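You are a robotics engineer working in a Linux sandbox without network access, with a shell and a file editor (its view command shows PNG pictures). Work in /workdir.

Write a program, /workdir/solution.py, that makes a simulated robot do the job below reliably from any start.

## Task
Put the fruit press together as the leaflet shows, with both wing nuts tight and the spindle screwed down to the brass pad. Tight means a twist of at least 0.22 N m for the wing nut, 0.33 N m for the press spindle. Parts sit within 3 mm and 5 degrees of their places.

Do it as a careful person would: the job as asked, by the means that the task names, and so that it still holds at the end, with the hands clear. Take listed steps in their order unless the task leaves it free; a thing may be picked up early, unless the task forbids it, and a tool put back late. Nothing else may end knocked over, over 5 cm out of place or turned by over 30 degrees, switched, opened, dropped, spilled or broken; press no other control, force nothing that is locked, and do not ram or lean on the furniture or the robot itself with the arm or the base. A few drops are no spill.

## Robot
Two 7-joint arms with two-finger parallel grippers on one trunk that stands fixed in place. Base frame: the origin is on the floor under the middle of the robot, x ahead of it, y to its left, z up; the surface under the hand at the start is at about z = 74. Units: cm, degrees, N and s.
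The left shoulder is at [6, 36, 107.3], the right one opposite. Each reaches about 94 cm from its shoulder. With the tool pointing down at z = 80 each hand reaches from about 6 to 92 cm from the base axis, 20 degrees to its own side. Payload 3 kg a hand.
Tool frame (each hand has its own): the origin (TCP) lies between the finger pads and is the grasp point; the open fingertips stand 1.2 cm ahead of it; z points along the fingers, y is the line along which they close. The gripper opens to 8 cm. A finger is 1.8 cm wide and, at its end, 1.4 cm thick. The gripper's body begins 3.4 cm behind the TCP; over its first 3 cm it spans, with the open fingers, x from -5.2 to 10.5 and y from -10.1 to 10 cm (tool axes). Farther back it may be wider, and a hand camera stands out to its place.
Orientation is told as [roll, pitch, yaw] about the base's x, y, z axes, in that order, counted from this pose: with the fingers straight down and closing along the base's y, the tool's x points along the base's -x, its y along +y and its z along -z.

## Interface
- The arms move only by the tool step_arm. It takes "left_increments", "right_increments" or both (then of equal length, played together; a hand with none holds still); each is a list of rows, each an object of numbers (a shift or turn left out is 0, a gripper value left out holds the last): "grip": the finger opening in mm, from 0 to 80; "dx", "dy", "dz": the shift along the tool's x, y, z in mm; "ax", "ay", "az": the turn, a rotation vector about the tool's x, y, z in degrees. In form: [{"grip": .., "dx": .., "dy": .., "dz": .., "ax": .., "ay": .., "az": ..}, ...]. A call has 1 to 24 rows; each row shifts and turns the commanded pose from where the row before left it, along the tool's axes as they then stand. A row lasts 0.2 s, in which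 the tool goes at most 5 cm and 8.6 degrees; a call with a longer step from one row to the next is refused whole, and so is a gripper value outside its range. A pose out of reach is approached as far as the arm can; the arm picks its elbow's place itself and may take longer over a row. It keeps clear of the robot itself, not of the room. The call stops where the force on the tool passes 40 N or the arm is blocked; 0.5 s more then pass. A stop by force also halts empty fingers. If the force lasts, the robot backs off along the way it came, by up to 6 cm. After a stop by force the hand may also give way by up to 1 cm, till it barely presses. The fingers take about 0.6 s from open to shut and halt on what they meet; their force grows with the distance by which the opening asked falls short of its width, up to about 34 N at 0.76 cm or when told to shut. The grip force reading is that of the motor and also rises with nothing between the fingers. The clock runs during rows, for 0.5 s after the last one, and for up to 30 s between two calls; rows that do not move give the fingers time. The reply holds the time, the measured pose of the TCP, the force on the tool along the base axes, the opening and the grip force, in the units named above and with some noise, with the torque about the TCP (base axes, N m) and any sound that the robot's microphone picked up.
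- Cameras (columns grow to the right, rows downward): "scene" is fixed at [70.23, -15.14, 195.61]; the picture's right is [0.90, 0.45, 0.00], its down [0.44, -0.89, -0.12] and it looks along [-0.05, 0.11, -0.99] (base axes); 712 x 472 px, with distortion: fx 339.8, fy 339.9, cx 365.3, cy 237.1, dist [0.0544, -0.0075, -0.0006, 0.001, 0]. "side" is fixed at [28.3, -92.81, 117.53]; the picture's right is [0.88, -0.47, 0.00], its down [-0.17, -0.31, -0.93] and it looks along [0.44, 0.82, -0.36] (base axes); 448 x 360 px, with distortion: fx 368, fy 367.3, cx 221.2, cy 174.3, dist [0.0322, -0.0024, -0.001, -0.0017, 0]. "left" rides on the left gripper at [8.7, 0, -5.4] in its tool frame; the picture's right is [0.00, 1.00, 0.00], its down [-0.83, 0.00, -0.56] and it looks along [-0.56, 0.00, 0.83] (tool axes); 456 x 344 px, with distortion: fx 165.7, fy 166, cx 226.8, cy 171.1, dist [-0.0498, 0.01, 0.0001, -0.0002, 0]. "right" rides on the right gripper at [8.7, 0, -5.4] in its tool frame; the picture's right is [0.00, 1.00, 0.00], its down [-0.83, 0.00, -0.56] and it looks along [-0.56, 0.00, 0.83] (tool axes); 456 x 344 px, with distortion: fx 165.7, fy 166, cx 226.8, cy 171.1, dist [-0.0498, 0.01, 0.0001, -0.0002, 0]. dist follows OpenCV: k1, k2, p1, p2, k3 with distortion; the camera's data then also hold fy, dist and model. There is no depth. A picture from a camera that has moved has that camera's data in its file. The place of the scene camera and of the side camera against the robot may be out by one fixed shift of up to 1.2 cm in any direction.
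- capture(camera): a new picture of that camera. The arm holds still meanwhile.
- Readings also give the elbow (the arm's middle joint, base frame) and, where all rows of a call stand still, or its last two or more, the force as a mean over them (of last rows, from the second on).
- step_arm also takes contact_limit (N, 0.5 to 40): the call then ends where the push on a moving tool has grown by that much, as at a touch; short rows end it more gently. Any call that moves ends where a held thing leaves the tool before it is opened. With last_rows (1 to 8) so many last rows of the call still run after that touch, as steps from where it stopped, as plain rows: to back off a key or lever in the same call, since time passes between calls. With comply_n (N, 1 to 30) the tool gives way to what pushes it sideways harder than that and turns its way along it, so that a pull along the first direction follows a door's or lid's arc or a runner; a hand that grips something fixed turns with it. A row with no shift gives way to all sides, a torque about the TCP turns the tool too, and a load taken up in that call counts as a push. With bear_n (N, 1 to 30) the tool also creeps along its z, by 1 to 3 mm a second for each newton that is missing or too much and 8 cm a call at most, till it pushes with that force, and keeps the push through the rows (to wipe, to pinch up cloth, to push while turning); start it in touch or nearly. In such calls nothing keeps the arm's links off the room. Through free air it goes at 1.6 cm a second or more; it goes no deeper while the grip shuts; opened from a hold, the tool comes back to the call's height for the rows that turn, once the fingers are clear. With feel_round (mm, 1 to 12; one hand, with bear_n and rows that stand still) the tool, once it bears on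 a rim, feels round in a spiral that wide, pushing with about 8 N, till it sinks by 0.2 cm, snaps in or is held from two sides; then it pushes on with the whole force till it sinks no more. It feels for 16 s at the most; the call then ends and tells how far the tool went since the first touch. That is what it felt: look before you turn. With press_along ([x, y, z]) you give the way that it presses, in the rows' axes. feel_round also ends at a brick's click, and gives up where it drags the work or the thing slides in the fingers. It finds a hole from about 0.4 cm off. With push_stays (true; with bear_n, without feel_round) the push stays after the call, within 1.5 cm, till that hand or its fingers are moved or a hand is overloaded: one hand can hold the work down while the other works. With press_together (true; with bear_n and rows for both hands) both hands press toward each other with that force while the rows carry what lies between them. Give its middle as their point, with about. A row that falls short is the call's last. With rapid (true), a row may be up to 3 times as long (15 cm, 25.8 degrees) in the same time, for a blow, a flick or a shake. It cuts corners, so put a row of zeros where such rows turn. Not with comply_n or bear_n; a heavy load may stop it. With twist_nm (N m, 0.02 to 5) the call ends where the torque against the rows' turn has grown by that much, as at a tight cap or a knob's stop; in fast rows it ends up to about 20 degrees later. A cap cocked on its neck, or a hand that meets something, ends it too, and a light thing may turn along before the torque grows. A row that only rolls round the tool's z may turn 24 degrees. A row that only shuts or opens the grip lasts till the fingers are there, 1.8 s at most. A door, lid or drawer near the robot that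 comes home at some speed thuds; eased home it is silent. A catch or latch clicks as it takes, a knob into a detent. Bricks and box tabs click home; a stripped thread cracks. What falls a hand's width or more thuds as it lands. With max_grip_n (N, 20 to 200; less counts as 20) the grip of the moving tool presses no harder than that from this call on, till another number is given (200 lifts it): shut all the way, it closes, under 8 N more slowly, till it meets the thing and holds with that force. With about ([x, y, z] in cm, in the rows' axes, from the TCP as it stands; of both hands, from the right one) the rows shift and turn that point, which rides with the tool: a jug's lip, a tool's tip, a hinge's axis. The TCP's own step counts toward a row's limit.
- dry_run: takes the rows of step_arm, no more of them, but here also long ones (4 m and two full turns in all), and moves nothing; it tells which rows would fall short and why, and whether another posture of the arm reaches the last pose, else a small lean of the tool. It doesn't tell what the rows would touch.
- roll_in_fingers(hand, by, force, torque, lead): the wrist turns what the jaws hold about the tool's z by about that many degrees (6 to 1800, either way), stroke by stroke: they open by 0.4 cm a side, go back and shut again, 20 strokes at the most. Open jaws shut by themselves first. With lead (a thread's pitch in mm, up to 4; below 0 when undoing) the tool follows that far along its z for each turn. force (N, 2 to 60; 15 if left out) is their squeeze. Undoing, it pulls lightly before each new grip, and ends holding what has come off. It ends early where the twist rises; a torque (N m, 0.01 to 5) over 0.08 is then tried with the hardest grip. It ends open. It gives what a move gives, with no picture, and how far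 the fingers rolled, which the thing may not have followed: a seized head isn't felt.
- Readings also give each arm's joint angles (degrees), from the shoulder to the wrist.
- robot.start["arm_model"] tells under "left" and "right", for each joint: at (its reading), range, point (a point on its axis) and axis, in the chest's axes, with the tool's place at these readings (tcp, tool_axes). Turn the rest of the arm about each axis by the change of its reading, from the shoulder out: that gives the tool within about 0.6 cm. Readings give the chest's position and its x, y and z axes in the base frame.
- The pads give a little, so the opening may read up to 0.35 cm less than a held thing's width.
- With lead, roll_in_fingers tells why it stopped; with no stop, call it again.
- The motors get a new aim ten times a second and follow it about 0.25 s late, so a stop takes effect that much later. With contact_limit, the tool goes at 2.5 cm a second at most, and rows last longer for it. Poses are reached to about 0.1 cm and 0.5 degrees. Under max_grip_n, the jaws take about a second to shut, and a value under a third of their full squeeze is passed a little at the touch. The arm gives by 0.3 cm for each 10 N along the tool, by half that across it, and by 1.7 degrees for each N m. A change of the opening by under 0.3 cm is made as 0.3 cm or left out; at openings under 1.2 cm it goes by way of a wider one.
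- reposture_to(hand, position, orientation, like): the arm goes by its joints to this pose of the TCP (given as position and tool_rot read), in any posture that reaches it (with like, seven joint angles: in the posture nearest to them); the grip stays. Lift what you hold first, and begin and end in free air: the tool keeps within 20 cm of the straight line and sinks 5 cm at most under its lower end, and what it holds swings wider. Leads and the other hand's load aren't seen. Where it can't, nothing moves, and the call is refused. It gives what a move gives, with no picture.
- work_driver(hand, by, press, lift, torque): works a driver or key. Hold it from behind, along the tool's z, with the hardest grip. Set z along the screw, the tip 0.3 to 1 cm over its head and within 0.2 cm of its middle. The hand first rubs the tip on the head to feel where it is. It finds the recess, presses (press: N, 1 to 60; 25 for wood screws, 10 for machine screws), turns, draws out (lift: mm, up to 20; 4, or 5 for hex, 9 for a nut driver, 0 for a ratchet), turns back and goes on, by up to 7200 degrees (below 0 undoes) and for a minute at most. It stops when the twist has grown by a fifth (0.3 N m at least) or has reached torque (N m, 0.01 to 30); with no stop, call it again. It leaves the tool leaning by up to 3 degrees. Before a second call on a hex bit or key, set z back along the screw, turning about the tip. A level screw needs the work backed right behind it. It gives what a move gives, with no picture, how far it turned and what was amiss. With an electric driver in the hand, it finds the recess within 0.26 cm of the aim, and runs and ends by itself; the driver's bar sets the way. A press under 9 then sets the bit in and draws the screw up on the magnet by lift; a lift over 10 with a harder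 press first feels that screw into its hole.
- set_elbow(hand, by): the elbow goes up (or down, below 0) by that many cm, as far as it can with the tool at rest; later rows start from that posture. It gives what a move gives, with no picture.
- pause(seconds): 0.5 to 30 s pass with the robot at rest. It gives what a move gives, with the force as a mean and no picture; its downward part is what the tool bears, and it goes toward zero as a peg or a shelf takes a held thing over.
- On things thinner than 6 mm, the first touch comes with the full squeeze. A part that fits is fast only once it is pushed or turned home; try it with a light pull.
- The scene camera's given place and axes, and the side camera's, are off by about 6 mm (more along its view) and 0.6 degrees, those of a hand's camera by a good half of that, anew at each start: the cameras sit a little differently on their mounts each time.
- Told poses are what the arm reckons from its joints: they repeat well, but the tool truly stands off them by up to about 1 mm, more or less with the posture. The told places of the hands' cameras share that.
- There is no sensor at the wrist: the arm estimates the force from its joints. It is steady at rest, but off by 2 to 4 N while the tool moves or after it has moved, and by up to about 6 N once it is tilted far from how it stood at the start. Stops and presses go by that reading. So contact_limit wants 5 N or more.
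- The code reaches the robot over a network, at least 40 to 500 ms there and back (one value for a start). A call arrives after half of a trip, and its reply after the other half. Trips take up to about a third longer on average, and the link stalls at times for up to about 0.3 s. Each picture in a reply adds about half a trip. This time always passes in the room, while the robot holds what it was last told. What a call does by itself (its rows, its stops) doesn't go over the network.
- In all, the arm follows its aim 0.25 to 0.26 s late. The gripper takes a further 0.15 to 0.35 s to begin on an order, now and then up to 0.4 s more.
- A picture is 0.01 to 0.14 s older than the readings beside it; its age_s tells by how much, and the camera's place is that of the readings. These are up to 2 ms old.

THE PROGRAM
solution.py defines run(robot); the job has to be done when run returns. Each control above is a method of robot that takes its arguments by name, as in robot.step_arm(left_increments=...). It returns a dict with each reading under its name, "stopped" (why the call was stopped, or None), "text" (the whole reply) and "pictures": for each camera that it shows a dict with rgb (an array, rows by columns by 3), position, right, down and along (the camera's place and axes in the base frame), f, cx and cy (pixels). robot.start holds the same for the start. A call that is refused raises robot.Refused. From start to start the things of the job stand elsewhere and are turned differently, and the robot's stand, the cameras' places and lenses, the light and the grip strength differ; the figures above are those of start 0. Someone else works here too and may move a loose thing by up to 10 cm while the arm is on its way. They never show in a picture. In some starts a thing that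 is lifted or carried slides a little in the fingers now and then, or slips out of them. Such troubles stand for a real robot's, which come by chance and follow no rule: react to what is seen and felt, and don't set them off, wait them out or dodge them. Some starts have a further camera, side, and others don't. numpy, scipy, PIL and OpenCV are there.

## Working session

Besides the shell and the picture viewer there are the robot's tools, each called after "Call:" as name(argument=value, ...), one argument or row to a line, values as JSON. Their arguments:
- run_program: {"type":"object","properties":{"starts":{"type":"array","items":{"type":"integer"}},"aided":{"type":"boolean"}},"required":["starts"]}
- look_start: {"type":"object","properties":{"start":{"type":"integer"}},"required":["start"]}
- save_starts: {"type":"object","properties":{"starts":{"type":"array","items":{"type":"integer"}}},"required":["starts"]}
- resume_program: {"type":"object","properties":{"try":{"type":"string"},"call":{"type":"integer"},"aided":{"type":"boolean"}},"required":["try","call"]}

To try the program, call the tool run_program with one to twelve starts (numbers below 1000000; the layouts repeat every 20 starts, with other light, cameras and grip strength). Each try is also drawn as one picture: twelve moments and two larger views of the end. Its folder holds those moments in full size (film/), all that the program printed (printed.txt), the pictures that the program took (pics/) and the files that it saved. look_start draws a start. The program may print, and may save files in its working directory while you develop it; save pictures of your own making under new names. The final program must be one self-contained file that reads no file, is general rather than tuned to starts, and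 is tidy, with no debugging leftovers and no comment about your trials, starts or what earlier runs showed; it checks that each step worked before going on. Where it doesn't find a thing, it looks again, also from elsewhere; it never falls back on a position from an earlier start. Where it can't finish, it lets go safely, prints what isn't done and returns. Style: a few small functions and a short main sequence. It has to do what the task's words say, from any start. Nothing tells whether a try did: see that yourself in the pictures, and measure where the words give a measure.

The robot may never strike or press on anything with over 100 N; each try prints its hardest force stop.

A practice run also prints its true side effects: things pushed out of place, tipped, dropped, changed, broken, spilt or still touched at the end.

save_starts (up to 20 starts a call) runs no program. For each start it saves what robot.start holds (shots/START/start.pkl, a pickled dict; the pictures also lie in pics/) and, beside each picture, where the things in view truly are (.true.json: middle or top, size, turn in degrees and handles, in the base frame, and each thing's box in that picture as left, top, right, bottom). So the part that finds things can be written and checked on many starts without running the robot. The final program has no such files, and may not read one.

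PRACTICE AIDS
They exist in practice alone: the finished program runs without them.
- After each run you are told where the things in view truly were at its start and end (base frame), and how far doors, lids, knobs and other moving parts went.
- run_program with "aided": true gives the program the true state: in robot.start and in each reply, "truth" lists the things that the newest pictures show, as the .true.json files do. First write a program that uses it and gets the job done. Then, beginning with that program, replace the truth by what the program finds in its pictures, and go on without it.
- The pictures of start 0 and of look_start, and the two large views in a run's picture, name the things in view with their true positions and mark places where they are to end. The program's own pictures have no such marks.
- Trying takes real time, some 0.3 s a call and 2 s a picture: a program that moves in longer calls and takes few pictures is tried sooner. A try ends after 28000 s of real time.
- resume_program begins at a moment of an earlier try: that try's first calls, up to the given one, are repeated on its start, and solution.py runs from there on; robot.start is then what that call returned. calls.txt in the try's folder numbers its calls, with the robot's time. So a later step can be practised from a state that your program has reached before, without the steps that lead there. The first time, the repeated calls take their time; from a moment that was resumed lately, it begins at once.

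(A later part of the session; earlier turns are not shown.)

```bash
cd /workdir && cat src/b_view.py src/b_wplan.py src/b_xcloud.py
```

```text
# ---------------------------------------------------------------- pictures

MOUNT = np.array([[0, -0.8273, -0.5618, 8.65], [1, 0, 0, 0], [0, -0.5618, 0.8273, -5.35], [0, 0, 0, 1.0]])


class View:
    """One picture, with the camera that took it."""

    def __init__(self, picture, arm=None):
        self.arm, self.told = arm, np.eye(4)
        self.raw = picture, arm and (arm.pose.copy(), arm.opening, arm.side)  # dev
        axes = np.array([picture[key] for key in ("right", "down", "along")], float).T
        self.told[:3, :3], self.told[:3, 3] = Rotation.from_matrix(axes).as_matrix(), picture["position"]
        self.focal = np.array([picture["f"], picture.get("fy", picture["f"])])
        self.centre = np.array([picture["cx"], picture["cy"]])
        self.dist = np.array(picture.get("dist", np.zeros(5)), float)
        self.rgb = np.asarray(picture["rgb"], np.float32)
        self.soft = cv2.GaussianBlur(self.rgb, (0, 0), 0.5)
        self.light = cv2.GaussianBlur((self.rgb / 255) ** 2.2, (0, 0), 0.5)
        self.hand = arm.pose.copy() if arm else None
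        self.jaws = fingers(arm.opening) if arm else None

    @property
    def camera(self):
        return self.told @ self.arm.skew if self.arm else self.told

    def pixels(self, points, camera=None):
        seen = carry(inv(self.camera if camera is None else camera), points)
        x, y = (seen[:, :2] / np.maximum(seen[:, 2:], 0.5)).T
        r, (k1, k2, p1, p2, k3) = np.minimum(x * x + y * y, 4.0), self.dist
        gain = 1 + r * (k1 + r * (k2 + r * k3))
        bent = np.c_[x * gain + 2 * p1 * x * y + p2 * (r + 2 * x * x), y * gain + p1 * (r + 2 * y * y) + 2 * p2 * x * y]
        return bent * self.focal + self.centre

    def shows(self, points, others=()):
        """Which points lie in the picture, behind neither the hand nor the other (shape, pose) pairs."""
        eye, pixels = self.camera[:3, 3], self.pixels(points)
        shown = ((pixels > 4) & (pixels < np.array(self.rgb.shape[1::-1]) - 5)).all(1)
        shown &= carry(inv(self.camera), points)[:, 2] > 1
        if self.arm:
            way = carry(inv(self.hand), points) - carry(inv(self.hand), eye)
            shown &= way[:, 2] > -0.36 * way[:, 0]
            others = [*others, (self.jaws, self.hand)]
        for shape, pose in others:
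            shown &= ~shape.hides(carry(inv(pose), points), carry(inv(pose), eye), 0.15)
        return shown

    def profiles(self, image, pixels, normals, steps):
        side = np.c_[-normals[:, 1], normals[:, 0]]
        spots = (pixels[:, None, None] + steps[:, None, None] * normals[:, None, None]
                 + np.array([-0.8, 0, 0.8])[:, None] * side[:, None, None])
        return np.stack([map_coordinates(image[..., k], [spots[..., 1], spots[..., 0]], order=1, mode="nearest").mean(2)
                         for k in range(3)], -1)

    def snap(self, pixels, normals, dark, reach):
        """How far along its normal each point's nearest clear edge lies, and how strong it is."""
        steps = np.arange(-reach - 1.25, reach + 1.3, 0.25)
        profile = self.profiles(self.soft, pixels, normals, steps)
        change = profile[:, 6:] - profile[:, :-6]
        bright = (profile[:, 6:] + profile[:, :-6]).mean(2) / 2
        slope = np.where(dark[:, None], change.sum(2) / np.sqrt(3), norm(change, axis=2)) * np.sqrt(100 / (bright + 20))
        peak = (slope[:, 1:-1] >= slope[:, :-2]) & (slope[:, 1:-1] >= slope[:, 2:])
        score = np.where(peak, slope[:, 1:-1] * np.exp(-0.5 * (steps[4:-4] / reach) ** 2), 0)
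        found = steps[4:-4][score.argmax(1)]
        steps = np.arange(-1.75, 1.8, 0.25)
        profile = self.profiles(self.light, pixels + found[:, None] * normals, normals, steps)
        slope = (np.diff(profile, axis=1) * (profile[:, -4] - profile[:, 3])[:, None]).sum(2)
        slope = np.maximum(slope - 0.3 * slope.max(1, keepdims=True), 0) + 1e-12
        return found + slope @ (steps[1:] - 0.125) / slope.sum(1), score.max(1)

    def match(self, shape, pose, reach, others):
        """The shape's visible edge points, their normals in the picture, and where and how clearly they show."""
        edges = shape.edges(carry(inv(pose), self.camera[:3, 3]))
        edges = edges[self.shows(carry(pose, edges[:, :3]), others)]
        pixels = self.pixels(carry(pose, edges[:, :3]))
        along = self.pixels(carry(pose, edges[:, :3] + 0.01 * edges[:, 3:6])) - pixels
        normals = np.c_[-along[:, 1], along[:, 0]] / norm(along, axis=1)[:, None]
        found, strength = self.snap(pixels, normals, edges[:, 6] > 0, reach)
        weight = np.clip((strength - 6) / 20, 0, 1) * np.where(edges[:, 6] > 0, 1.5, 1.0)
        return edges[:, :3], normals, pixels + found[:, None] * normals, weight


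def solve(misfit, weight, start, spread, tolerance):
    """Robust Gauss-Newton steps, with the unknowns drawn toward zero within their spread."""
    x, free = start.copy(), np.flatnonzero(spread)
    error = misfit(x)
    slope = np.stack([(misfit(x + 1e-3 * np.eye(len(x))[k]) - error) / 1e-3 for k in free], 1)
    for widen in (3, 2, 1, 1, 1):
        now = error + slope @ (x - start)[free]
        trust = weight / (1 + (now / (tolerance * widen)) ** 2) / (2.5 * tolerance) ** 2
        stiffness = slope.T * trust @ slope + np.diag(spread[free] ** -2.0)
        x[free] -= np.linalg.solve(stiffness, slope.T @ (trust * now) + x[free] / spread[free] ** 2)
    return x


STANDING = (1.5, 1.5, 0.04, 0, 0, 10)
SKEW = (0.4, 0.4, 0.4, 0.5, 0.5, 0.5)


def fit(shape, guess, views, spread=STANDING, reach=5, others=(), calibrate=False, pivot=None):
    """The pose at which the shape's edges meet those in the views, and the share of them that does.
    The spread counts in the axes of the pivot. With calibrate, the camera's error on its mount is found as well."""
    arm, x = views[0].arm, np.zeros(12)
    pivot = guess if pivot is None else pivot
    rest = inv(pivot) @ guess
    spread = np.r_[spread, np.multiply(SKEW, calibrate)].astype(float)
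    if calibrate:
        x[6:] = offset(np.eye(4), arm.skew)
    for radius in [*np.geomspace(reach, 1.5, 2 + int(reach / 1.3)), 1.5]:
        matches = [view.match(shape, pivot @ nudge(x) @ rest, radius, others) for view in views]
        weight = np.concatenate([match[3] for match in matches])
        if (weight > 0).sum() < 8:
            return guess, 0.0

        def misfit(x):
            pose, skew = pivot @ nudge(x) @ rest, nudge(x[6:])
            return np.concatenate([((view.pixels(carry(pose, points), view.told @ skew if calibrate else None) - found) * normals).sum(1)
                                   for view, (points, normals, found, _) in zip(views, matches)])

        x = solve(misfit, weight, x, spread, max(0.25, radius / 5))
        if calibrate:
            arm.skew = nudge(x[6:])
    return pivot @ nudge(x) @ rest, np.mean((abs(misfit(x)) < 0.8) & (weight > 0.1))


def outdoes(shape, pose, rival, view, others):
    """Whether a picture bears out a pose far better than a rival, at those edges where the two differ."""
    def share(pose, rival):
        points, normals, found, weight = view.match(shape, pose, 1.5, others)
        pixels = view.pixels(carry(pose, points))
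        own = abs(((view.pixels(carry(rival, points)) - pixels) * normals).sum(1)) > 1.3
        shown = (abs(((found - pixels) * normals).sum(1)) < 0.8) & (weight > 0.1)
        return (shown[own].sum() + 1) / (own.sum() + 2)

    return share(pose, rival) > share(rival, pose) + 0.5


# ---------------------------------------------------------------- finding things by their colours

CELL = 1 / 3


def ramp(value, low, high):
    return np.clip((value - low) / (high - low), 0, 1)


def table_colour(view):
    grid = np.mgrid[25:105:1.5, -65:65:1.5, TABLE:TABLE + 1].reshape(3, -1).T
    u, v = view.pixels(grid[view.shows(grid)]).astype(int).T
    colours = np.vstack([view.soft[v, u], view.soft[-8, ::40]])
    grey = colours[(np.ptp(colours, axis=1) < 0.2 * colours.max(1)) & (colours.max(1) > 90)]
    return np.median(grey if len(grey) else colours, axis=0)


def tones(rgb, table):
    """How much each cell looks like each of the materials."""
    r, g, b = np.moveaxis(np.log((rgb + 8) / (table + 8)), -1, 0).astype(np.float32)
    red, brass = ramp(r - 2 * g + b, 0.2, 0.45), ramp(g - b - 1.6 * (r - g), 0.1, 0.28)
    wood = ramp(g - b, 0.05, 0.12) * ramp(r - g, 0.03, 0.08) * (1 - red) * (1 - brass)
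    tinted = np.maximum(np.maximum(red, brass), wood)
    around = cv2.medianBlur(np.clip(160 + 100 * g, 0, 255).astype(np.uint8), 19) / np.float32(100) - 1.6
    odd = ramp(abs(g - around), 0.05, 0.25)
    return dict(red=red, brass=brass, wood=wood, oak=wood * ramp(r - b, 0.3, 0.4), tinted=tinted, steel=odd * (1 - tinted),
                pale=np.maximum(wood * ramp(r, -0.2, 0), ramp(r, 0.1, 0.25) * ramp(r - b, 0.03, 0.1) * (1 - red)),
                hole=ramp(cv2.morphologyEx(g, cv2.MORPH_BLACKHAT, cv2.getStructuringElement(cv2.MORPH_ELLIPSE, (5, 5))), 0.05, 0.5),
                dark=ramp(-r, 0.35, 0.65) * (1 - ramp(r - g, 0.12, 0.25)),
                bare=(1 - odd) * (1 - tinted) * (1 - ramp(abs(g + 0.05), 0.25, 0.45)) * (1 - ramp(g - r, 0.05, 0.12)))


class Plan:
    """What several views show of a stretch of the table, as seen from straight above at any height."""

    def __init__(self, views, middle, half):
        self.views, self.layers = [(view, table_colour(view)) for view in views], {}
        self.corner = np.subtract(middle[:2], half)
        self.count = (2 * np.broadcast_to(half, 2)).astype(int)

    def layer(self, z):
        if z not in self.layers:
            grid = np.mgrid[:self.count[0], :self.count[1], :1].reshape(3, -1).T + np.r_[self.corner + CELL, TABLE + z]
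            sums, total = {}, 1e-6
            for view, table in self.views:
                way = view.camera[:3, 3] - grid
                weight = view.shows(grid) * np.maximum(way[:, 2], 0) ** 2 / norm(way, axis=1) ** 4 * 1e3
                maps = np.c_[view.pixels(grid), weight].reshape(*self.count, 3).astype(np.float32)
                maps[..., 2] = cv2.erode(maps[..., 2], np.ones((2, 2)))
                u, v, weight = cv2.split(cv2.resize(maps, None, fx=3, fy=3))
                for name, tone in tones(cv2.remap(view.soft, u, v, cv2.INTER_LINEAR, borderMode=cv2.BORDER_REPLICATE), table).items():
                    sums[name] = sums.get(name, 0) + weight * tone
                total = total + weight
            self.layers[z] = {name: value / total for name, value in sums.items()}
        return self.layers[z]

    def score(self, marks, yaw):
        total = 0
        for tone, z, weight, points in marks:
            cells = np.round(carry(frame(yaw=yaw), points[:, :3])[:, :2] / CELL).astype(int)
            size = abs(cells).max()
            kernel = np.zeros((2 * size + 1,) * 2, np.float32)
            np.add.at(kernel, tuple((cells + size).T), weight / len(cells))
            total = total + cv2.filter2D(self.layer(z)[tone], -1, kernel, borderType=cv2.BORDER_CONSTANT)
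        return total

    def best(self, marks, yaws, avoid=()):
        """The place on the table where the marks fit best, clear of the points to avoid, and its score."""
        scores = np.array([self.score(marks, yaw) for yaw in yaws])
        cells = np.moveaxis(np.indices(scores.shape[1:]), 0, -1) * CELL + self.corner
        if len(avoid):
            scores[:, cKDTree(np.array(avoid)[:, :2]).query(cells, distance_upper_bound=2)[0] < 1.2] = -1
        k, i, j = np.unravel_index(scores.argmax(), scores.shape)
        return frame((*cells[i, j], TABLE), yaws[k]), scores.max()


def rounds(*radii, at=(0, 0, 0)):
    return np.vstack([circle(radius, at, 0.7) for radius in radii])


def frames(*sizes):
    return np.vstack([rectangle(x, y, np.eye(4)) for x, y in sizes])


EYES = np.vstack([rounds(1.1, at=rod[:3, 3]) for rod in RODS])
FIGURES = {5.5: (2.9, (16, 4, -12)), 14.1: (7.5, (15.6, 5.5, -5, -15.2)), 22.4: (11.9, (15.6, 5.5, -5, -15.2))}
MARKS = {
    "leaflet": [("tinted", z, weight, np.vstack([rounds(*radii, at=(x, y, 0)) for y in row]))
                for z, (x, row) in FIGURES.items() for weight, radii in ((0.5, (0.5, 1.2)), (-0.5, (5,)))],
    "pan": [("red", 3.6, 1, rounds(9.3, 10.3, 11.3)), ("red", 3.6, -1, rounds(13.2))],
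    "ring": [("dark", 1.6, 0.7, rounds(5.6, 6.7)), ("dark", 0.8, 0.3, EYES), ("dark", 1.6, -1, rounds(2, 3.5, 11.8))],
    "rack": [("wood", 2.6, 1, frames((26.5, 8.6), (24, 2))), ("wood", 2.6, -0.6, frames((31, 12.5)))],
    "hoop": [("red", 1.6, 1, rounds(5.7, 6.5)), ("red", 1.6, -1, rounds(2, 4, 8.2))],
    "ram": [("wood", 1.6, 0.8, rounds(2.5, 4.2)), ("wood", 10.8, 0.2, rounds(1.5)), ("wood", 1.6, -0.8, rounds(6, 7)),
            ("dark", 3.6, -0.3, rounds(0.3))],
    "pad": [("brass", 1.6, 1, rounds(0.3, 0.7)), ("tinted", 0.8, -1, rounds(2.2, 2.8))],
    "bar": [("red", 1.6, 1, frames((21, 2.2))), ("red", 1.6, -1, frames((24, 5.4)))],
    "block": [("pale", 3.6, 0.7, frames((4.8, 4.8), (3.4, 3.4))), ("pale", 3.6, -0.4, rounds(0.3)), ("bare", 1.6, 0.3, frames((9, 9))),
              ("pale", 3.6, -0.3, frames((7.6, 7.6))), ("bare", 3.6, -0.4, rounds(0.3))],
    "spindle": [("dark", 1.6, 0.7, frames((0.6, 8.6))), ("steel", 0.8, 0.3, line((2, 0, 0), (7, 0, 0))),
                ("dark", 1.6, -0.7, frames((4.4, 12))), ("steel", 0.8, -0.3, line((-3, 0, 0), (-7, 0, 0)))],
    "nut": [("steel", 1.2, 0.3, rounds(0.7)), ("steel", 1.6, 0.2, line((-2, 0, 0), (2, 0, 0))), ("hole", 1.2, 0.4, rounds(0.1)),
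            ("hole", 1.2, -0.4, rounds(0.8)), ("bare", 1.2, 0.3, rounds(2.7, 3.3)), ("tinted", 1.2, -1, rounds(0.7, 1.6)),
            ("steel", 1.2, -0.6, rounds(2.7, 3.3)), ("dark", 1.2, -0.6, rounds(2.7))],
}


# ---------------------------------------------------------------- finding a thing that lies anyhow

CUBE, CUBES = 0.4, (90, 90, 56)


class Cloud:
    """How much each small cube over a stretch of the table looks like a thing of that shape and tone.
    What the other things hide counts neither way, and what those of a like colour explain counts little."""

    def __init__(self, views, shape, tone, others, alike, middle):
        self.corner, self.shape, self.random = np.r_[middle[:2] - 18, TABLE - 1.4], shape, np.random.default_rng(0)
        cubes = np.indices(CUBES).reshape(3, -1).T * CUBE + self.corner
        votes = np.array([map_coordinates(tones(view.soft, table_colour(view))[tone], view.pixels(cubes).T[::-1], order=0)
                          for view in views])
        likely = (votes.sum(0) > 1.3) & (cubes[:, 2] > TABLE)
        self.cubes, total, count = cubes[likely], 0, 0
        for view, vote in zip(views, votes[:, likely]):
            eye, shown = view.camera[:3, 3], view.shows(self.cubes, others)
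            behind = eye + (self.cubes - eye) * (eye[2] - TABLE) / np.maximum(eye[2] - self.cubes[:, 2:], 0.1)
            total, count = total + shown * (vote * np.where(view.shows(behind, alike), 2, 1.15) - 1), count + shown
        self.values = np.where(count > 0, total / np.maximum(count, len(views) / 2), -0.5)
        self.volume = np.full(CUBES, -1.0)
        self.volume[likely.reshape(CUBES)] = self.values
        points = self.random.uniform(shape.low - 1.5, shape.high + 1.5, (20000, 3))
        depth = shape.distance(points)
        self.core, self.shell = points[depth < -0.1][:120], points[(depth > 0.9) & (depth < 1.5)][:120]

    def scores(self, poses):
        """For each pose, how well the cloud fills the shape and leaves its surroundings free."""
        def values(points):
            cells = (poses[:, :3, :3] @ points.T + poses[:, :3, 3:] - self.corner[:, None]) / CUBE
            return map_coordinates(self.volume, cells.swapaxes(0, 1), order=1, cval=-0.3)

        return values(self.core).mean(1) - np.maximum(values(self.shell), 0).mean(1)

    def shaken(self, poses, size):
        """The poses, each turned and shifted at random about a point of the shape."""
        steps, pivots = np.tile(np.eye(4), (len(poses), 1, 1)), self.random.choice(self.core, len(poses))
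        steps[:, :3, :3] = Rotation.from_rotvec(self.random.normal(0, 0.25 * size, (len(poses), 3))).as_matrix()
        steps[:, :3, 3] = pivots - (steps[:, :3, :3] @ pivots[..., None])[..., 0] + self.random.normal(0, 0.5 * size, pivots.shape)
        return poses @ steps

    def candidates(self, steepest, count=10):
        """Poses that fit the cloud well, differ from each other and lean by no more than that angle."""
        def rated(poses):
            return np.where(poses[:, 2, 2] >= np.cos(np.radians(steepest)), self.scores(poses), -np.inf)

        if not len(self.values) or self.values.max() < 0.2:
            return []
        weights, poses = np.maximum(self.values, 0) ** 2, np.tile(np.eye(4), (8000, 1, 1))
        poses[:, :3, :3] = Rotation.from_quat(self.random.normal(size=(len(poses), 4))).as_matrix()
        poses[:, :3, 3] = (self.random.choice(self.cubes, len(poses), p=weights / weights.sum())
                           - (poses[:, :3, :3] @ self.random.choice(self.core, len(poses))[..., None])[..., 0])
        poses = poses[np.argsort(-rated(poses))[:200]]
        scores = rated(poses)
        for size in np.geomspace(1.5, 0.15, 150):
            tried = self.shaken(poses, size)
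            new = rated(tried)
            poses, scores = np.where((new > scores)[:, None, None], tried, poses), np.maximum(new, scores)
        found = []
        for pose in poses[np.argsort(-scores)]:
            if all(self.shape.distance(carry(inv(other) @ pose, self.shape.skin)).max() > 0.35 for other in found):
                found.append(pose)
            if len(found) == count:
                break
        return found
```

```bash
cd /workdir && cat src/c_arm.py && cat src/d_bench.py
```

```text
# ---------------------------------------------------------------- the arms

class Setback(Exception):
    """A step did not go as planned."""


class NoWay(Setback):
    """An arm cannot take a thing from where it is to where it should go."""


class Arm:
    def __init__(self, robot, side):
        self.robot, self.side, self.skew = robot, side, np.eye(4)
        self.sign = 1 if side == "left" else -1
        self.shoulder = np.add(robot.start["chest position"], (6, 36 * self.sign, 0))
        self.read(robot.start)
        self.aim, self.settled = self.pose.copy(), 1
        self.load, self.held, self.knocked, self.busy, self.calibrated = None, None, False, True, False

    def read(self, reply):
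        self.reply = reply
        roll, pitch, yaw = reply[self.side + "_tool_rot"]
        self.pose = frame(reply[self.side + "_position"], yaw, pitch, roll) @ DOWN
        self.opening = reply[self.side + "_opening"]
        self.force = np.array(reply[self.side + "_ft_force"], float)
        self.torque = np.array(reply[self.side + "_torque"], float)

    def order(self, control, **arguments):
        try:
            self.read(control(**arguments))
        except self.robot.Refused as refusal:
            raise Setback(f"the {self.side} arm refused a move ({refusal})")

    def send(self, rows, **options):
        """Plays rows and keeps track of the commanded pose. Tells why they stopped, or None."""
        for first in range(0, len(rows), 24):
            batch, before = rows[first:first + 24], self.pose
            self.order(self.robot.step_arm, **{self.side + "_increments": batch}, **options)
            for row in batch:
                six = np.array([row.get(key, 0.0) for key in ("dx", "dy", "dz", "ax", "ay", "az")])
                self.aim = self.aim @ nudge(six / [10, 10, 10, 1, 1, 1])
            miss = offset(self.aim, self.pose)
            if self.reply["stopped"] or norm(miss[:3]) > 1.5 or norm(miss[3:]) > 5:
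                self.aim, self.settled = self.pose.copy(), 1
            if self.reply["stopped"]: show(self, "  STOP")  # dev
            if self.load and self.opening < 0.3:
                thing, self.load = self.load, None
                thing.lose((before + self.pose)[:2, 3] / 2)
                raise Setback(f"the {thing.name} has slipped out of the fingers")
            if self.reply["stopped"]:
                return self.reply["stopped"]
        return None

    def rows(self, poses):
        rows, last = [], self.aim
        for pose in poses:
            six = offset(last, pose) * [10, 10, 10, 1, 1, 1]
            rows.append(dict(zip(("dx", "dy", "dz", "ax", "ay", "az"), map(float, six))))
            last = pose
        return rows

    def azimuth(self, pose):
        way = pose[:3, 3] - self.shoulder
        return np.degrees(np.arctan2(way[1], way[0]))

    def angles(self, pose):
        """The hand's tilt about the base's x and y, and its yaw in the turn that the wrist can take."""
        yaw = self.azimuth(pose) - 45 * self.sign + self.twist(pose)
        return np.r_[offset(np.eye(4), pose @ DOWN @ frame(yaw=-yaw))[3:5], yaw]

    def stretch(self, pose):
        """How far the wrist has to be from the shoulder, less what the arm can span."""
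        way = carry(inv(pose), self.shoulder) + (0, 0, 20.7)
        return np.hypot(norm(way[:2]) - 8.8, way[2]) - 71.9

    def twist(self, pose):
        """How far the wrist is turned from the middle of its range."""
        return wrap(heading(pose @ DOWN) - self.azimuth(pose) + 45 * self.sign)

    def within_reach(self, pose, spare=2.5):
        while self.stretch(pose) > -spare and norm(pose[:2, 3] - self.shoulder[:2]) > 30:
            pose = shift(*polar(-0.5, self.azimuth(pose))) @ pose
        return pose

    def reaches(self, poses):
        """Asks the robot whether the hand could pass through these poses."""
        steps = [step for a, b in zip((self.aim, *poses), poses) for step in self.path(a, b)[::-12][::-1]]
        try:
            reply = self.robot.dry_run(**{self.side + "_increments": self.rows(steps[-24:])})
        except self.robot.Refused:
            return True
        if any("would fall short" in key for key in reply): print("dry", reply["text"][:300])  # dev
        return not any("would fall short" in key for key in reply)

    def path(self, start, end, pace=4.0):
        """Poses along a straight line, eased at both ends."""
        first, last = (np.r_[pose[:3, 3], self.angles(pose)] for pose in (start, end))
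        change = last - first
        if norm(offset(start, end)[3:]) < 25:
            change[5] = wrap(change[5])
        count = max(norm(change[:3]) / pace, (norm(change[3:5]) + abs(change[5])) / 8.3)
        weights = np.ones(1) if count < 0.5 else np.r_[0.5, np.ones(max(0, int(np.ceil(count)) - 1)), 0.5]
        return [nudge([*six[:5], 0]) @ frame(yaw=six[5]) @ DOWN for six in first + np.outer(np.cumsum(weights) / weights.sum(), change)]

    def move(self, *poses, pace=4.0, grip=None, **options):
        steps = [step for a, b in zip((self.aim, *poses), poses) for step in self.path(a, b, pace)]
        rows = self.rows(steps)
        if grip is not None:
            rows[0]["grip"] = float(10 * grip)
        return self.send(rows, **options)

    def go(self, *poses, pace=4.0, grip=None):
        """A move through free air."""
        stopped = self.move(*poses, pace=pace, grip=grip)
        miss = offset(poses[-1], self.pose)
        if stopped or norm(miss[:3]) > 0.6 or norm(miss[3:]) > 2.5:
            print(self.reply["text"][:600], miss)  # dev
            raise Setback(f"the {self.side} hand did not arrive ({stopped or 'out of reach'})")
        self.settled = min(self.settled + 1, 8)
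        self.aim = self.aim @ nudge(offset(self.aim, self.pose) / self.settled)

    def raise_elbow(self):
        """Undoes the elbow's slow drift to the side, which would wind the shoulder up to its end."""
        _, lift, swivel = self.reply[self.side + "_joint angles"][:3]
        if abs(swivel) > 20 and abs(lift) > 12 and lean(self.pose @ DOWN) < 35 and not self.load:
            self.order(self.robot.set_elbow, hand=self.side, by=20)
            self.aim, self.settled = self.pose.copy(), 1
            print("  elbow", lift, swivel, self.reply[self.side + "_joint angles"][:3])  # dev

    def grip(self, opening, **options):
        self.send([{"grip": float(10 * opening)}], **options)

    def look(self):
        self.send([{}])
        return View(self.robot.capture(camera=self.side)["pictures"][self.side], self)


# ---------------------------------------------------------------- the bench and what is on it

class Thing:
    """A thing's shape and looks, and where it is: on the table, on another thing (its base) or, when askew, anyhow."""

    def __init__(self, name, shape, tone, period=0, rest=np.eye(4), twin=np.eye(4)):
        self.name, self.shape, self.tone, self.period, self.rest, self.twin = name, shape, tone, period, rest, twin
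        self.marks, self.base, self.local, self.height = MARKS.get(name), None, None, TABLE + rest[2, 3]
        self.depth, self.sure, self.askew, self.seats = 0, False, False, []

    @property
    def pose(self):
        return self.base.pose @ self.local if self.base else self.local

    @property
    def middle(self):
        return carry(self.pose, self.shape.middle)

    def guesses(self, pose):
        """Poses round about one that colours alone have given."""
        doubt = {"pan": (4,), "nut": (10, 20, 30, 45), "spindle": (5,)}.get(self.name, ())
        return [shift(x, y) @ pose @ inv(self.rest) @ frame(yaw=yaw) @ self.rest
                for x, y in ((0, 0), (0.6, 0), (-0.6, 0), (0, 0.6), (0, -0.6)) for yaw in (0, *doubt, *np.negative(doubt))]

    def put(self, pose, base=None):
        self.base, self.local = base, inv(base.pose) @ pose if base else pose

    def attach(self, base, seat, depth):
        self.base, self.local, self.height, self.depth, self.askew = base, seat, base.height + seat[2, 3], depth, False

    def lay(self, pose, askew=False):
        self.base, self.local, self.height, self.depth, self.askew = None, pose, pose[2, 3], 3 * askew, askew

    def lose(self, spot):
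        self.lay(shift(*spot, TABLE) @ self.rest, askew=True)

    def loosen(self):
        """From now on it may or may not be in the seat that it had."""
        self.seats = [(self.base, self.local, self.depth)] if self.base else []
        if self.base:
            self.lay(self.pose, askew=True)

    def settle(self, pose):
        """Takes a pose for one of the seats that the thing may be in, or for its rest on the table, if it is near enough."""
        pose = min((pose, pose @ self.twin), key=lambda pose: lean(pose @ inv(self.rest)))
        for base, seat, depth in self.seats:
            if lean(pose) < 5 and apart(pose, base.pose @ seat) < 0.5:
                return self.attach(base, seat, depth)
        self.seats = []
        resting = pose @ inv(self.rest)
        if lean(resting) < (8 if self.shape in (SPINDLE, NUT, PAD) else 4) and abs(resting[2, 3] - TABLE) < 0.4:
            return self.lay(up(level(resting), TABLE - resting[2, 3]) @ self.rest)
        return self.lay(pose, askew=True)


def gaps(bodies, obstacles, limit=1.5):
    """The gaps under the limit between any of the bodies and any of the obstacles."""
    found = [limit]
    for (a, a_pose), (b, b_pose) in itertools.product(bodies, obstacles):
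        gap = limit
        for shape, points in ((a, carry(inv(a_pose) @ b_pose, b.skin)), (b, carry(inv(b_pose) @ a_pose, a.skin))):
            near = points[((points > shape.low - limit) & (points < shape.high + limit)).all(1)]
            if not len(near):
                break
            gap = min(gap, shape.distance(near).min())
        found.append(gap)
    return np.array(found)


class Bench:
    def __init__(self, robot):
        self.arms = self.left, self.right = Arm(robot, "left"), Arm(robot, "right")
        self.scene = View(robot.start["pictures"].get("scene") or robot.capture(camera="scene")["pictures"]["scene"])
        self.pan, self.ring = Thing("pan", PAN, "red", 180), Thing("ring", RING, "dark", 180)
        self.rack, self.block = Thing("rack", RACK, "pale", 180), Thing("block", BLOCK, "pale", 90)
        self.hoop, self.bar = Thing("hoop", HOOP, "red"), Thing("bar", BAR, "red", 180)
        self.ram, self.pad = Thing("ram", RAM, "oak"), Thing("pad", PAD, "brass", twin=frame((0, 0, 1.52), roll=180))
        self.spindle = Thing("spindle", SPINDLE, "dark", 360, LYING, frame(yaw=180))
        self.nuts = [Thing("nut", NUT, "steel", 180) for _ in RODS]
        self.staves = [Thing("stave", STAVE, "oak", 180, twin=frame((0, 0, 10), roll=180)) for _ in SLOTS]
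        self.leaflet, self.top = Thing("leaflet", LEAFLET, "tinted"), None
        self.things = [self.pan, self.ring, self.rack, self.hoop, self.bar, self.ram, self.pad, self.spindle, self.block,
                       self.leaflet, *self.nuts, *self.staves]

    def others(self, *but):
        return [(thing.shape, thing.pose) for thing in self.things if thing.local is not None and thing not in but]

    def near(self, pose, *but):
        return [(shape, place) for shape, place in self.others(*but) if apart(place, pose) < 24 and shape is not LEAFLET]

    def nearer(self, thing):
        return self.left if thing.local is not None and thing.middle[1] > 0 else self.right

    # -------- moving about

    def headroom(self, arm, poses, margin):
        """How far these poses have to be raised for the hand and its load to pass over everything."""
        tops = np.full((160, 240), TABLE, np.float32)

        def cells(points):
            return tuple(np.clip(points[:, :2] + (0, 120), 0, (159, 239)).astype(int).T)

        for shape, pose in self.others(arm.load):
            points = carry(pose, shape.skin)
            np.maximum.at(tops, cells(points), points[:, 2])
        tops = cv2.dilate(tops, np.ones((5, 5)))
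        body = [PALM.skin, fingers(arm.opening).skin] + ([carry(arm.held, arm.load.shape.skin)] if arm.load else [])
        points = np.vstack([carry(pose, np.vstack(body)) for pose in poses])
        return max(0.0, (tops[cells(points)] + margin - points[:, 2]).max())

    def route(self, arm, start, end):
        low = min(start[2, 3], end[2, 3])
        ends = [up(pose, low - pose[2, 3]) for pose in (start, end)]
        height = low + self.headroom(arm, [ends[0], *arm.path(*ends, pace=2.5)], 1.5)
        return [arm.within_reach(up(pose, height - pose[2, 3]), 0.3) if height > pose[2, 3] else pose for pose in (start, end)]

    def call(self, arm):
        """Takes the other arm out of the way."""
        other = self.right if arm is self.left else self.left
        if other.busy:
            self.park(other)
        arm.busy = True

    def cross(self, arm, end, grip=None):
        """Goes up, and over everything to above a pose."""
        self.call(arm)
        arm.raise_elbow()
        arm.go(*self.route(arm, arm.aim, end), grip=grip, pace=3 if arm.load else 4.5)
        arm.raise_elbow()

    def travel(self, arm, end, grip=None):
        self.cross(arm, end, grip)
        if apart(arm.aim, end) > 0.2:
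            arm.go(end, pace=2.5)

    def park(self, arm):
        home = tool((34, 46 * arm.sign, TABLE + 31))
        arm.busy = False
        arm.raise_elbow()
        arm.go(*self.route(arm, arm.aim, home), home)
        arm.raise_elbow()

    def view(self, arm, at, distance, yaw, pitch):
        """Takes a picture of a point; the yaw counts from the way that the arm reaches out."""
        target = frame(at, arm.azimuth(shift(*at)))
        hand = tool((0, 0, 0), yaw, pitch)
        hand = shift(*-carry(hand @ MOUNT, (0, 0, distance))) @ hand
        tilted = [target @ frame(pitch=-tilt) @ hand for tilt in range(0, 46, 3)]
        pose = next((pose for pose in tilted if arm.stretch(pose) < -2.5), tilted[-1])
        self.travel(arm, arm.within_reach(up(pose, self.headroom(arm, [pose], 2.0))))
        return arm.look()

    # -------- finding things

    def overview(self, arm, spots):
        views = []
        for x, y, pitch in spots:
            self.travel(arm, arm.within_reach(tool((x, y, TABLE + 31), 0, pitch)), grip=8)
            views.append(arm.look())
        return views

    def spot(self, thing, plan, avoid=(), least=0.5):
        """Sets a thing's place from a plan, clear of the other things. Tells whether it was found."""
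        covered = [carry(pose, shape.skin) for shape, pose in self.others(thing, *self.riders(thing))]
        if thing in self.nuts and self.leaflet.local is not None:
            covered.append(carry(self.leaflet.pose, np.mgrid[-1:40, -28:28, :1].reshape(3, -1).T))
        yaws = range(-30, 31, 3) if thing is self.leaflet else [0] if thing is self.pan else range(0, thing.period or 1, 5)
        pose, score = plan.best(thing.marks, yaws, np.vstack([np.zeros((0, 3)), *covered, *avoid]))
        print("spot", thing.name, six(pose), round(score, 2))  # dev
        least /= 1 + (thing is self.pan and bool(self.hoop.base))
        if score > least:
            if thing.local is not None and thing.period < 360:
                turn = 0 if len(yaws) == 1 else wrap(heading(pose) - heading(thing.pose), thing.period or 360)
                pose = frame(pose[:3, 3], heading(thing.pose) + turn)
            thing.put(pose @ thing.rest)
            thing.height = thing.pose[2, 3]
        return score > least

    def riders(self, thing):
        return [other for other in self.things if other.base and (other.base is thing or other.base.base is thing)]

    def turn_pan(self, views):
        """Finds the way that the rods stand, which the pan's colour does not show."""
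        def clearness(pose):
            return np.concatenate([view.match(POSTS, pose, 2, ())[3] for view in views]).mean()

        rim = fit(RIM, self.pan.pose, views, (1.5, 1.5, 0.04, 0, 0, 0))[0]
        self.pan.put(max((rim @ frame(yaw=yaw) for yaw in range(-88, 92, 4)), key=clearness))

    def survey(self):
        views = []
        for wander in (0, 6, -6):
            views += self.overview(self.right, [(x + wander, y + wander, pitch) for x, y, pitch in SURVEY])
            views += self.overview(self.left, [(x + wander, wander - y, pitch) for x, y, pitch in SURVEY[:3]])
            plan = Plan(views, (64, 0), (44, 70))
            missing = [thing.name for thing in self.things[:9] if not self.spot(thing, plan)]
            if not missing:
                break
        else:
            raise Setback("not found: " + ", ".join(missing))
        self.spot(self.leaflet, Plan([*views, self.scene], self.pan.pose[:2, 3] + (33, 0), (26, 48)), least=0.2)
        for nut in self.nuts:
            self.spot(nut, plan)
        for stave, slot in zip(self.staves, SLOTS):
            stave.attach(self.rack, slot, 2.0)
        self.turn_pan(views)
        for thing in (self.pan, self.rack):
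            thing.put(fit(self.whole(thing), thing.pose, views, reach=4)[0])
        self.top = cv2.convexHull(np.vstack([carry(thing.pose, thing.shape.skin)[:, :2] for thing in self.things[:9]]).astype(np.float32))

    def whole(self, thing, *but):
        """The shape of a thing with all that it carries."""
        parts = [thing] + [rider for rider in self.riders(thing) if rider not in but]
        return joined([(part.shape, inv(thing.pose) @ part.pose) for part in parts]) if len(parts) > 1 else thing.shape

    def calibrate(self, arm, thing):
        """Finds how the camera sits on its mount, from views all round a thing."""
        self.find(thing)
        at = carry(thing.pose, (0, 0, 2))
        views = [self.view(arm, at, *spec) for spec in ((19, 0, 30), (15, 70 * arm.sign, 0), (14, 0, -15), (15, -100 * arm.sign, 0))]
        pose, support = fit(thing.shape, thing.pose, views, reach=8, others=self.near(thing.pose, thing), calibrate=True)
        print("calibrate", six(pose), support, offset(np.eye(4), arm.skew))  # dev
        if support < 0.65:
            for v in views: snapshot(v, [(thing.shape, pose)], "cal")  # dev
            arm.skew = np.eye(4)
            raise Setback(f"the views of the {thing.name} do not agree")
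        thing.put(pose)
        arm.calibrated = True

    def measure(self, thing, views, reach, load=None, guesses=()):
        """The place of a thing, with all that it carries, by views that have to show enough of its edges."""
        def result(guess, spread):
            return fit(shape, up(guess, thing.height - guess[2, 3]), views, spread, reach, others,
                       pivot=level(guess @ inv(thing.rest) if rolls else guess))

        shape, others = self.whole(thing), self.near(thing.pose, thing, *self.riders(thing)) + ([load] if load else [])
        seated, rolls = thing.askew and thing.seats, thing is self.spindle and not thing.askew and not thing.base
        spread = (0.2, 0.2, 0.04, 0, 0, 2) if seated else (1.5, 1.5, 0.04, 4 * rolls, 0, 10 * bool(thing.period))
        pose, support = max((result(guess, spread) for guess in (thing.pose, *guesses)), key=lambda result: result[1])
        if seated:
            leaning = result(thing.pose, (0.3, 0.3, 0.04, 3, 3, 6))
            if outdoes(shape, leaning[0], pose, views[0], others):
                pose, support = leaning
        print("  sight", thing.name, offset(thing.pose, pose), round(support, 2))  # dev
        if support < (0.3 if load or thing.askew or self.riders(thing) else 0.45):
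            snapshot(views[0], [(shape, pose)], "lost")  # dev
            raise Setback(f"the {thing.name} is not where it was")
        return pose

    def sight(self, thing, views, reach=5, load=None, guesses=()):
        """Corrects the place of a thing. Tells how far off it was."""
        before, pose = thing.pose, self.measure(thing, views, reach, load, guesses)
        thing.put(pose, thing.base)
        return apart(pose, before)

    def inspect(self, arm, thing):
        """Has a close look at the place of a thing. Tells whether it is there."""
        before = thing.pose
        at = carry(before @ inv(thing.rest), (0, 0, 1.5))
        views = [self.view(arm, at, 13 if thing in self.nuts else 24 if thing in (self.pan, self.rack) else 18, 0, 30)]
        if thing is self.pan:
            views.append(self.view(arm, at + (0, 0, 7), 24, 30 * arm.sign, -10))
        if not self.spot(thing, Plan(views, at, 20)) or apart(thing.pose, before) > 4:
            return False
        if thing is self.pan:
            self.turn_pan(views)
        try:
            self.sight(thing, views, 6, guesses=[before, *thing.guesses(thing.pose)])
        except Setback:
            return False
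        return True

    def find(self, thing):
        """Looks for a thing where it was last seen, then round about, and then all over the table."""
        while thing.base:
            thing = thing.base
        arm, decoys = self.nearer(thing), []
        for spots in (None, None, SURVEY[::3], None, SURVEY, None, SURVEY, SURVEY):
            if thing.sure or not thing.marks:
                break
            if spots:
                views = self.overview(arm, [(x, -arm.sign * y, pitch) for x, y, pitch in spots])
                self.spot(thing, Plan(views, (64, 0), (44, 70)), decoys)
            if thing.local is not None:
                before = thing.pose
                thing.sure = self.inspect(arm, thing)
                if not thing.sure and thing in self.nuts and apart(thing.pose, before) < 4:
                    decoys.append(carry(thing.pose, rounds(0.5, 1.5)[:, :3]))
                    thing.local = None
        if not thing.sure:
            thing.askew = thing.name in PINCHES and thing.local is not None
            raise Setback(f"the {thing.name} is not to be seen in its place")

    def locate(self, thing, views, middle, guesses):
        """A score and the pose near a point, however it leans, that the views bear out best."""
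        shape, others = thing.shape, self.near(shift(*middle), thing)
        alike = [(other.shape, other.pose) for other in self.things
                 if other.tone == thing.tone and other is not thing and other.local is not None]
        cloud = Cloud(views, shape, thing.tone, others, alike, middle)

        def rated(guess):
            pose, support = fit(shape, guess, views, (0.6, 0.6, 0.6, 8, 8, 8), 4, others, pivot=guess @ shift(*shape.middle))
            gap = min(gaps([(shape, pose)], others).min(), carry(pose, shape.skin)[:, 2].min() - TABLE)
            sunk = max(0, -gap) * (abs(pose[2, 2]) < 0.9)
            print("    cand", six(pose @ shift(*shape.middle)), round(support, 2), round(cloud.scores(pose[None])[0], 2), round(sunk, 2))  # dev
            return support + 0.4 * cloud.scores(pose[None])[0] - 0.2 * max(0, sunk - 0.3, 2 * gap - 1), up(pose, min(sunk, 0.3))

        def best(results):
            return max(results, key=lambda result: result[0], default=(0, thing.pose))

        if thing.marks:
            standing = Plan(views, middle, 18).best(thing.marks, range(0, thing.period or 1, 5))[0] @ thing.rest
            guesses = [*guesses, *thing.guesses(standing)[:9]]
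        score, pose = best(map(rated, [*guesses, *cloud.candidates(65 if thing in (self.ring, self.hoop) else 180, 6)]))
        if score and thing in self.nuts:
            spot = (*carry(pose, shape.middle)[:2], TABLE + 0.88)
            score, pose = best([(score, pose)] + [rated(frame(spot, yaw, pitch, 90) @ shift(z=-0.8))
                                                  for yaw in range(0, 360, 30) for pitch in (0, 20, -20)])
        if score and thing in self.staves:
            flat = np.degrees(np.arctan2(pose[2, 1], pose[2, 0])) if abs(pose[2, 2]) < 0.9 else 0
            score, pose = best([(score, pose)] + [rated(up(pose @ frame(yaw=flat + turn), -0.2)) for turn in (0, 45, 90, 135)])
            score, pose = best([(score, pose)] + [rated(pose @ shift(z=along)) for along in (-1.6, -0.8, 0.8, 1.6)])
        return score, pose

    def search(self, thing):
        """Looks from all sides for a thing that may lie anyhow: where it was last, then round about. Tells whether it is found."""
        arm = self.nearer(thing)
        last, seats = np.r_[thing.middle[:2], TABLE + 3], [base.pose @ seat for base, seat, _ in thing.seats]
        for at in [last] + [last + polar(22, angle) for angle in range(0, 360, 60)]:
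            views = [self.view(arm, at, 27, yaw * arm.sign, pitch) for yaw, pitch in ((60, 0), (-20, 30), (-130, 0))]
            score, pose = self.locate(thing, views, at, [seat for seat in seats if apart(seat, shift(*at)) < 20])
            keep_search(self, thing, views, at, score, pose)  # dev
            if score > 0.5:
                thing.lay(pose, askew=True)
                views += [self.view(arm, thing.middle, 16, yaw * arm.sign, pitch) for yaw, pitch in ((-150, 10), (-45, -10), (40, 20))]
                score, pose = self.locate(thing, views, thing.middle, [pose])
                keep_search(self, thing, views, thing.middle, score, pose)  # dev
                if score > 0.65:
                    thing.settle(pose)
                    thing.sure = not thing.marks
                    return True
        thing.lay(shift(*last[:2], TABLE) @ thing.rest)
        return False

    def free_places(self, thing, rests):
        """Poses for a thing on the roomiest stretches of the table, in any of those ways of resting."""
        spots, places = np.mgrid[24:104:2, -70:70:2, TABLE + 2.5:TABLE + 3].reshape(3, -1).T, []
        room = np.min([shape.distance(carry(inv(pose), spots)) for shape, pose in self.others(thing)]
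                      + [[2 + cv2.pointPolygonTest(self.top, spot[:2].tolist(), True) for spot in spots]], axis=0)
        rests = [shift(*-carry(rest, thing.shape.middle)[:2]) @ rest for rest in rests]
        need = max(5, 0.85 * norm(carry(rests[0], thing.shape.skin)[:, :2], axis=1).max())
        for _ in range(24):
            if room.max() > need:
                spot = spots[room.argmax()]
                room[norm(spots - spot, axis=1) < 6] = 0
                places += [frame((*spot[:2], TABLE), yaw) @ rest for yaw in range(0, 360, 30) for rest in rests]
        return [place for place in places if gaps([(thing.shape, place)], self.near(place, thing)).min() >= 1.5]


SURVEY = [(52, -44, 20), (72, -42, 12), (70, -12, 12), (52, -12, 20)]
```

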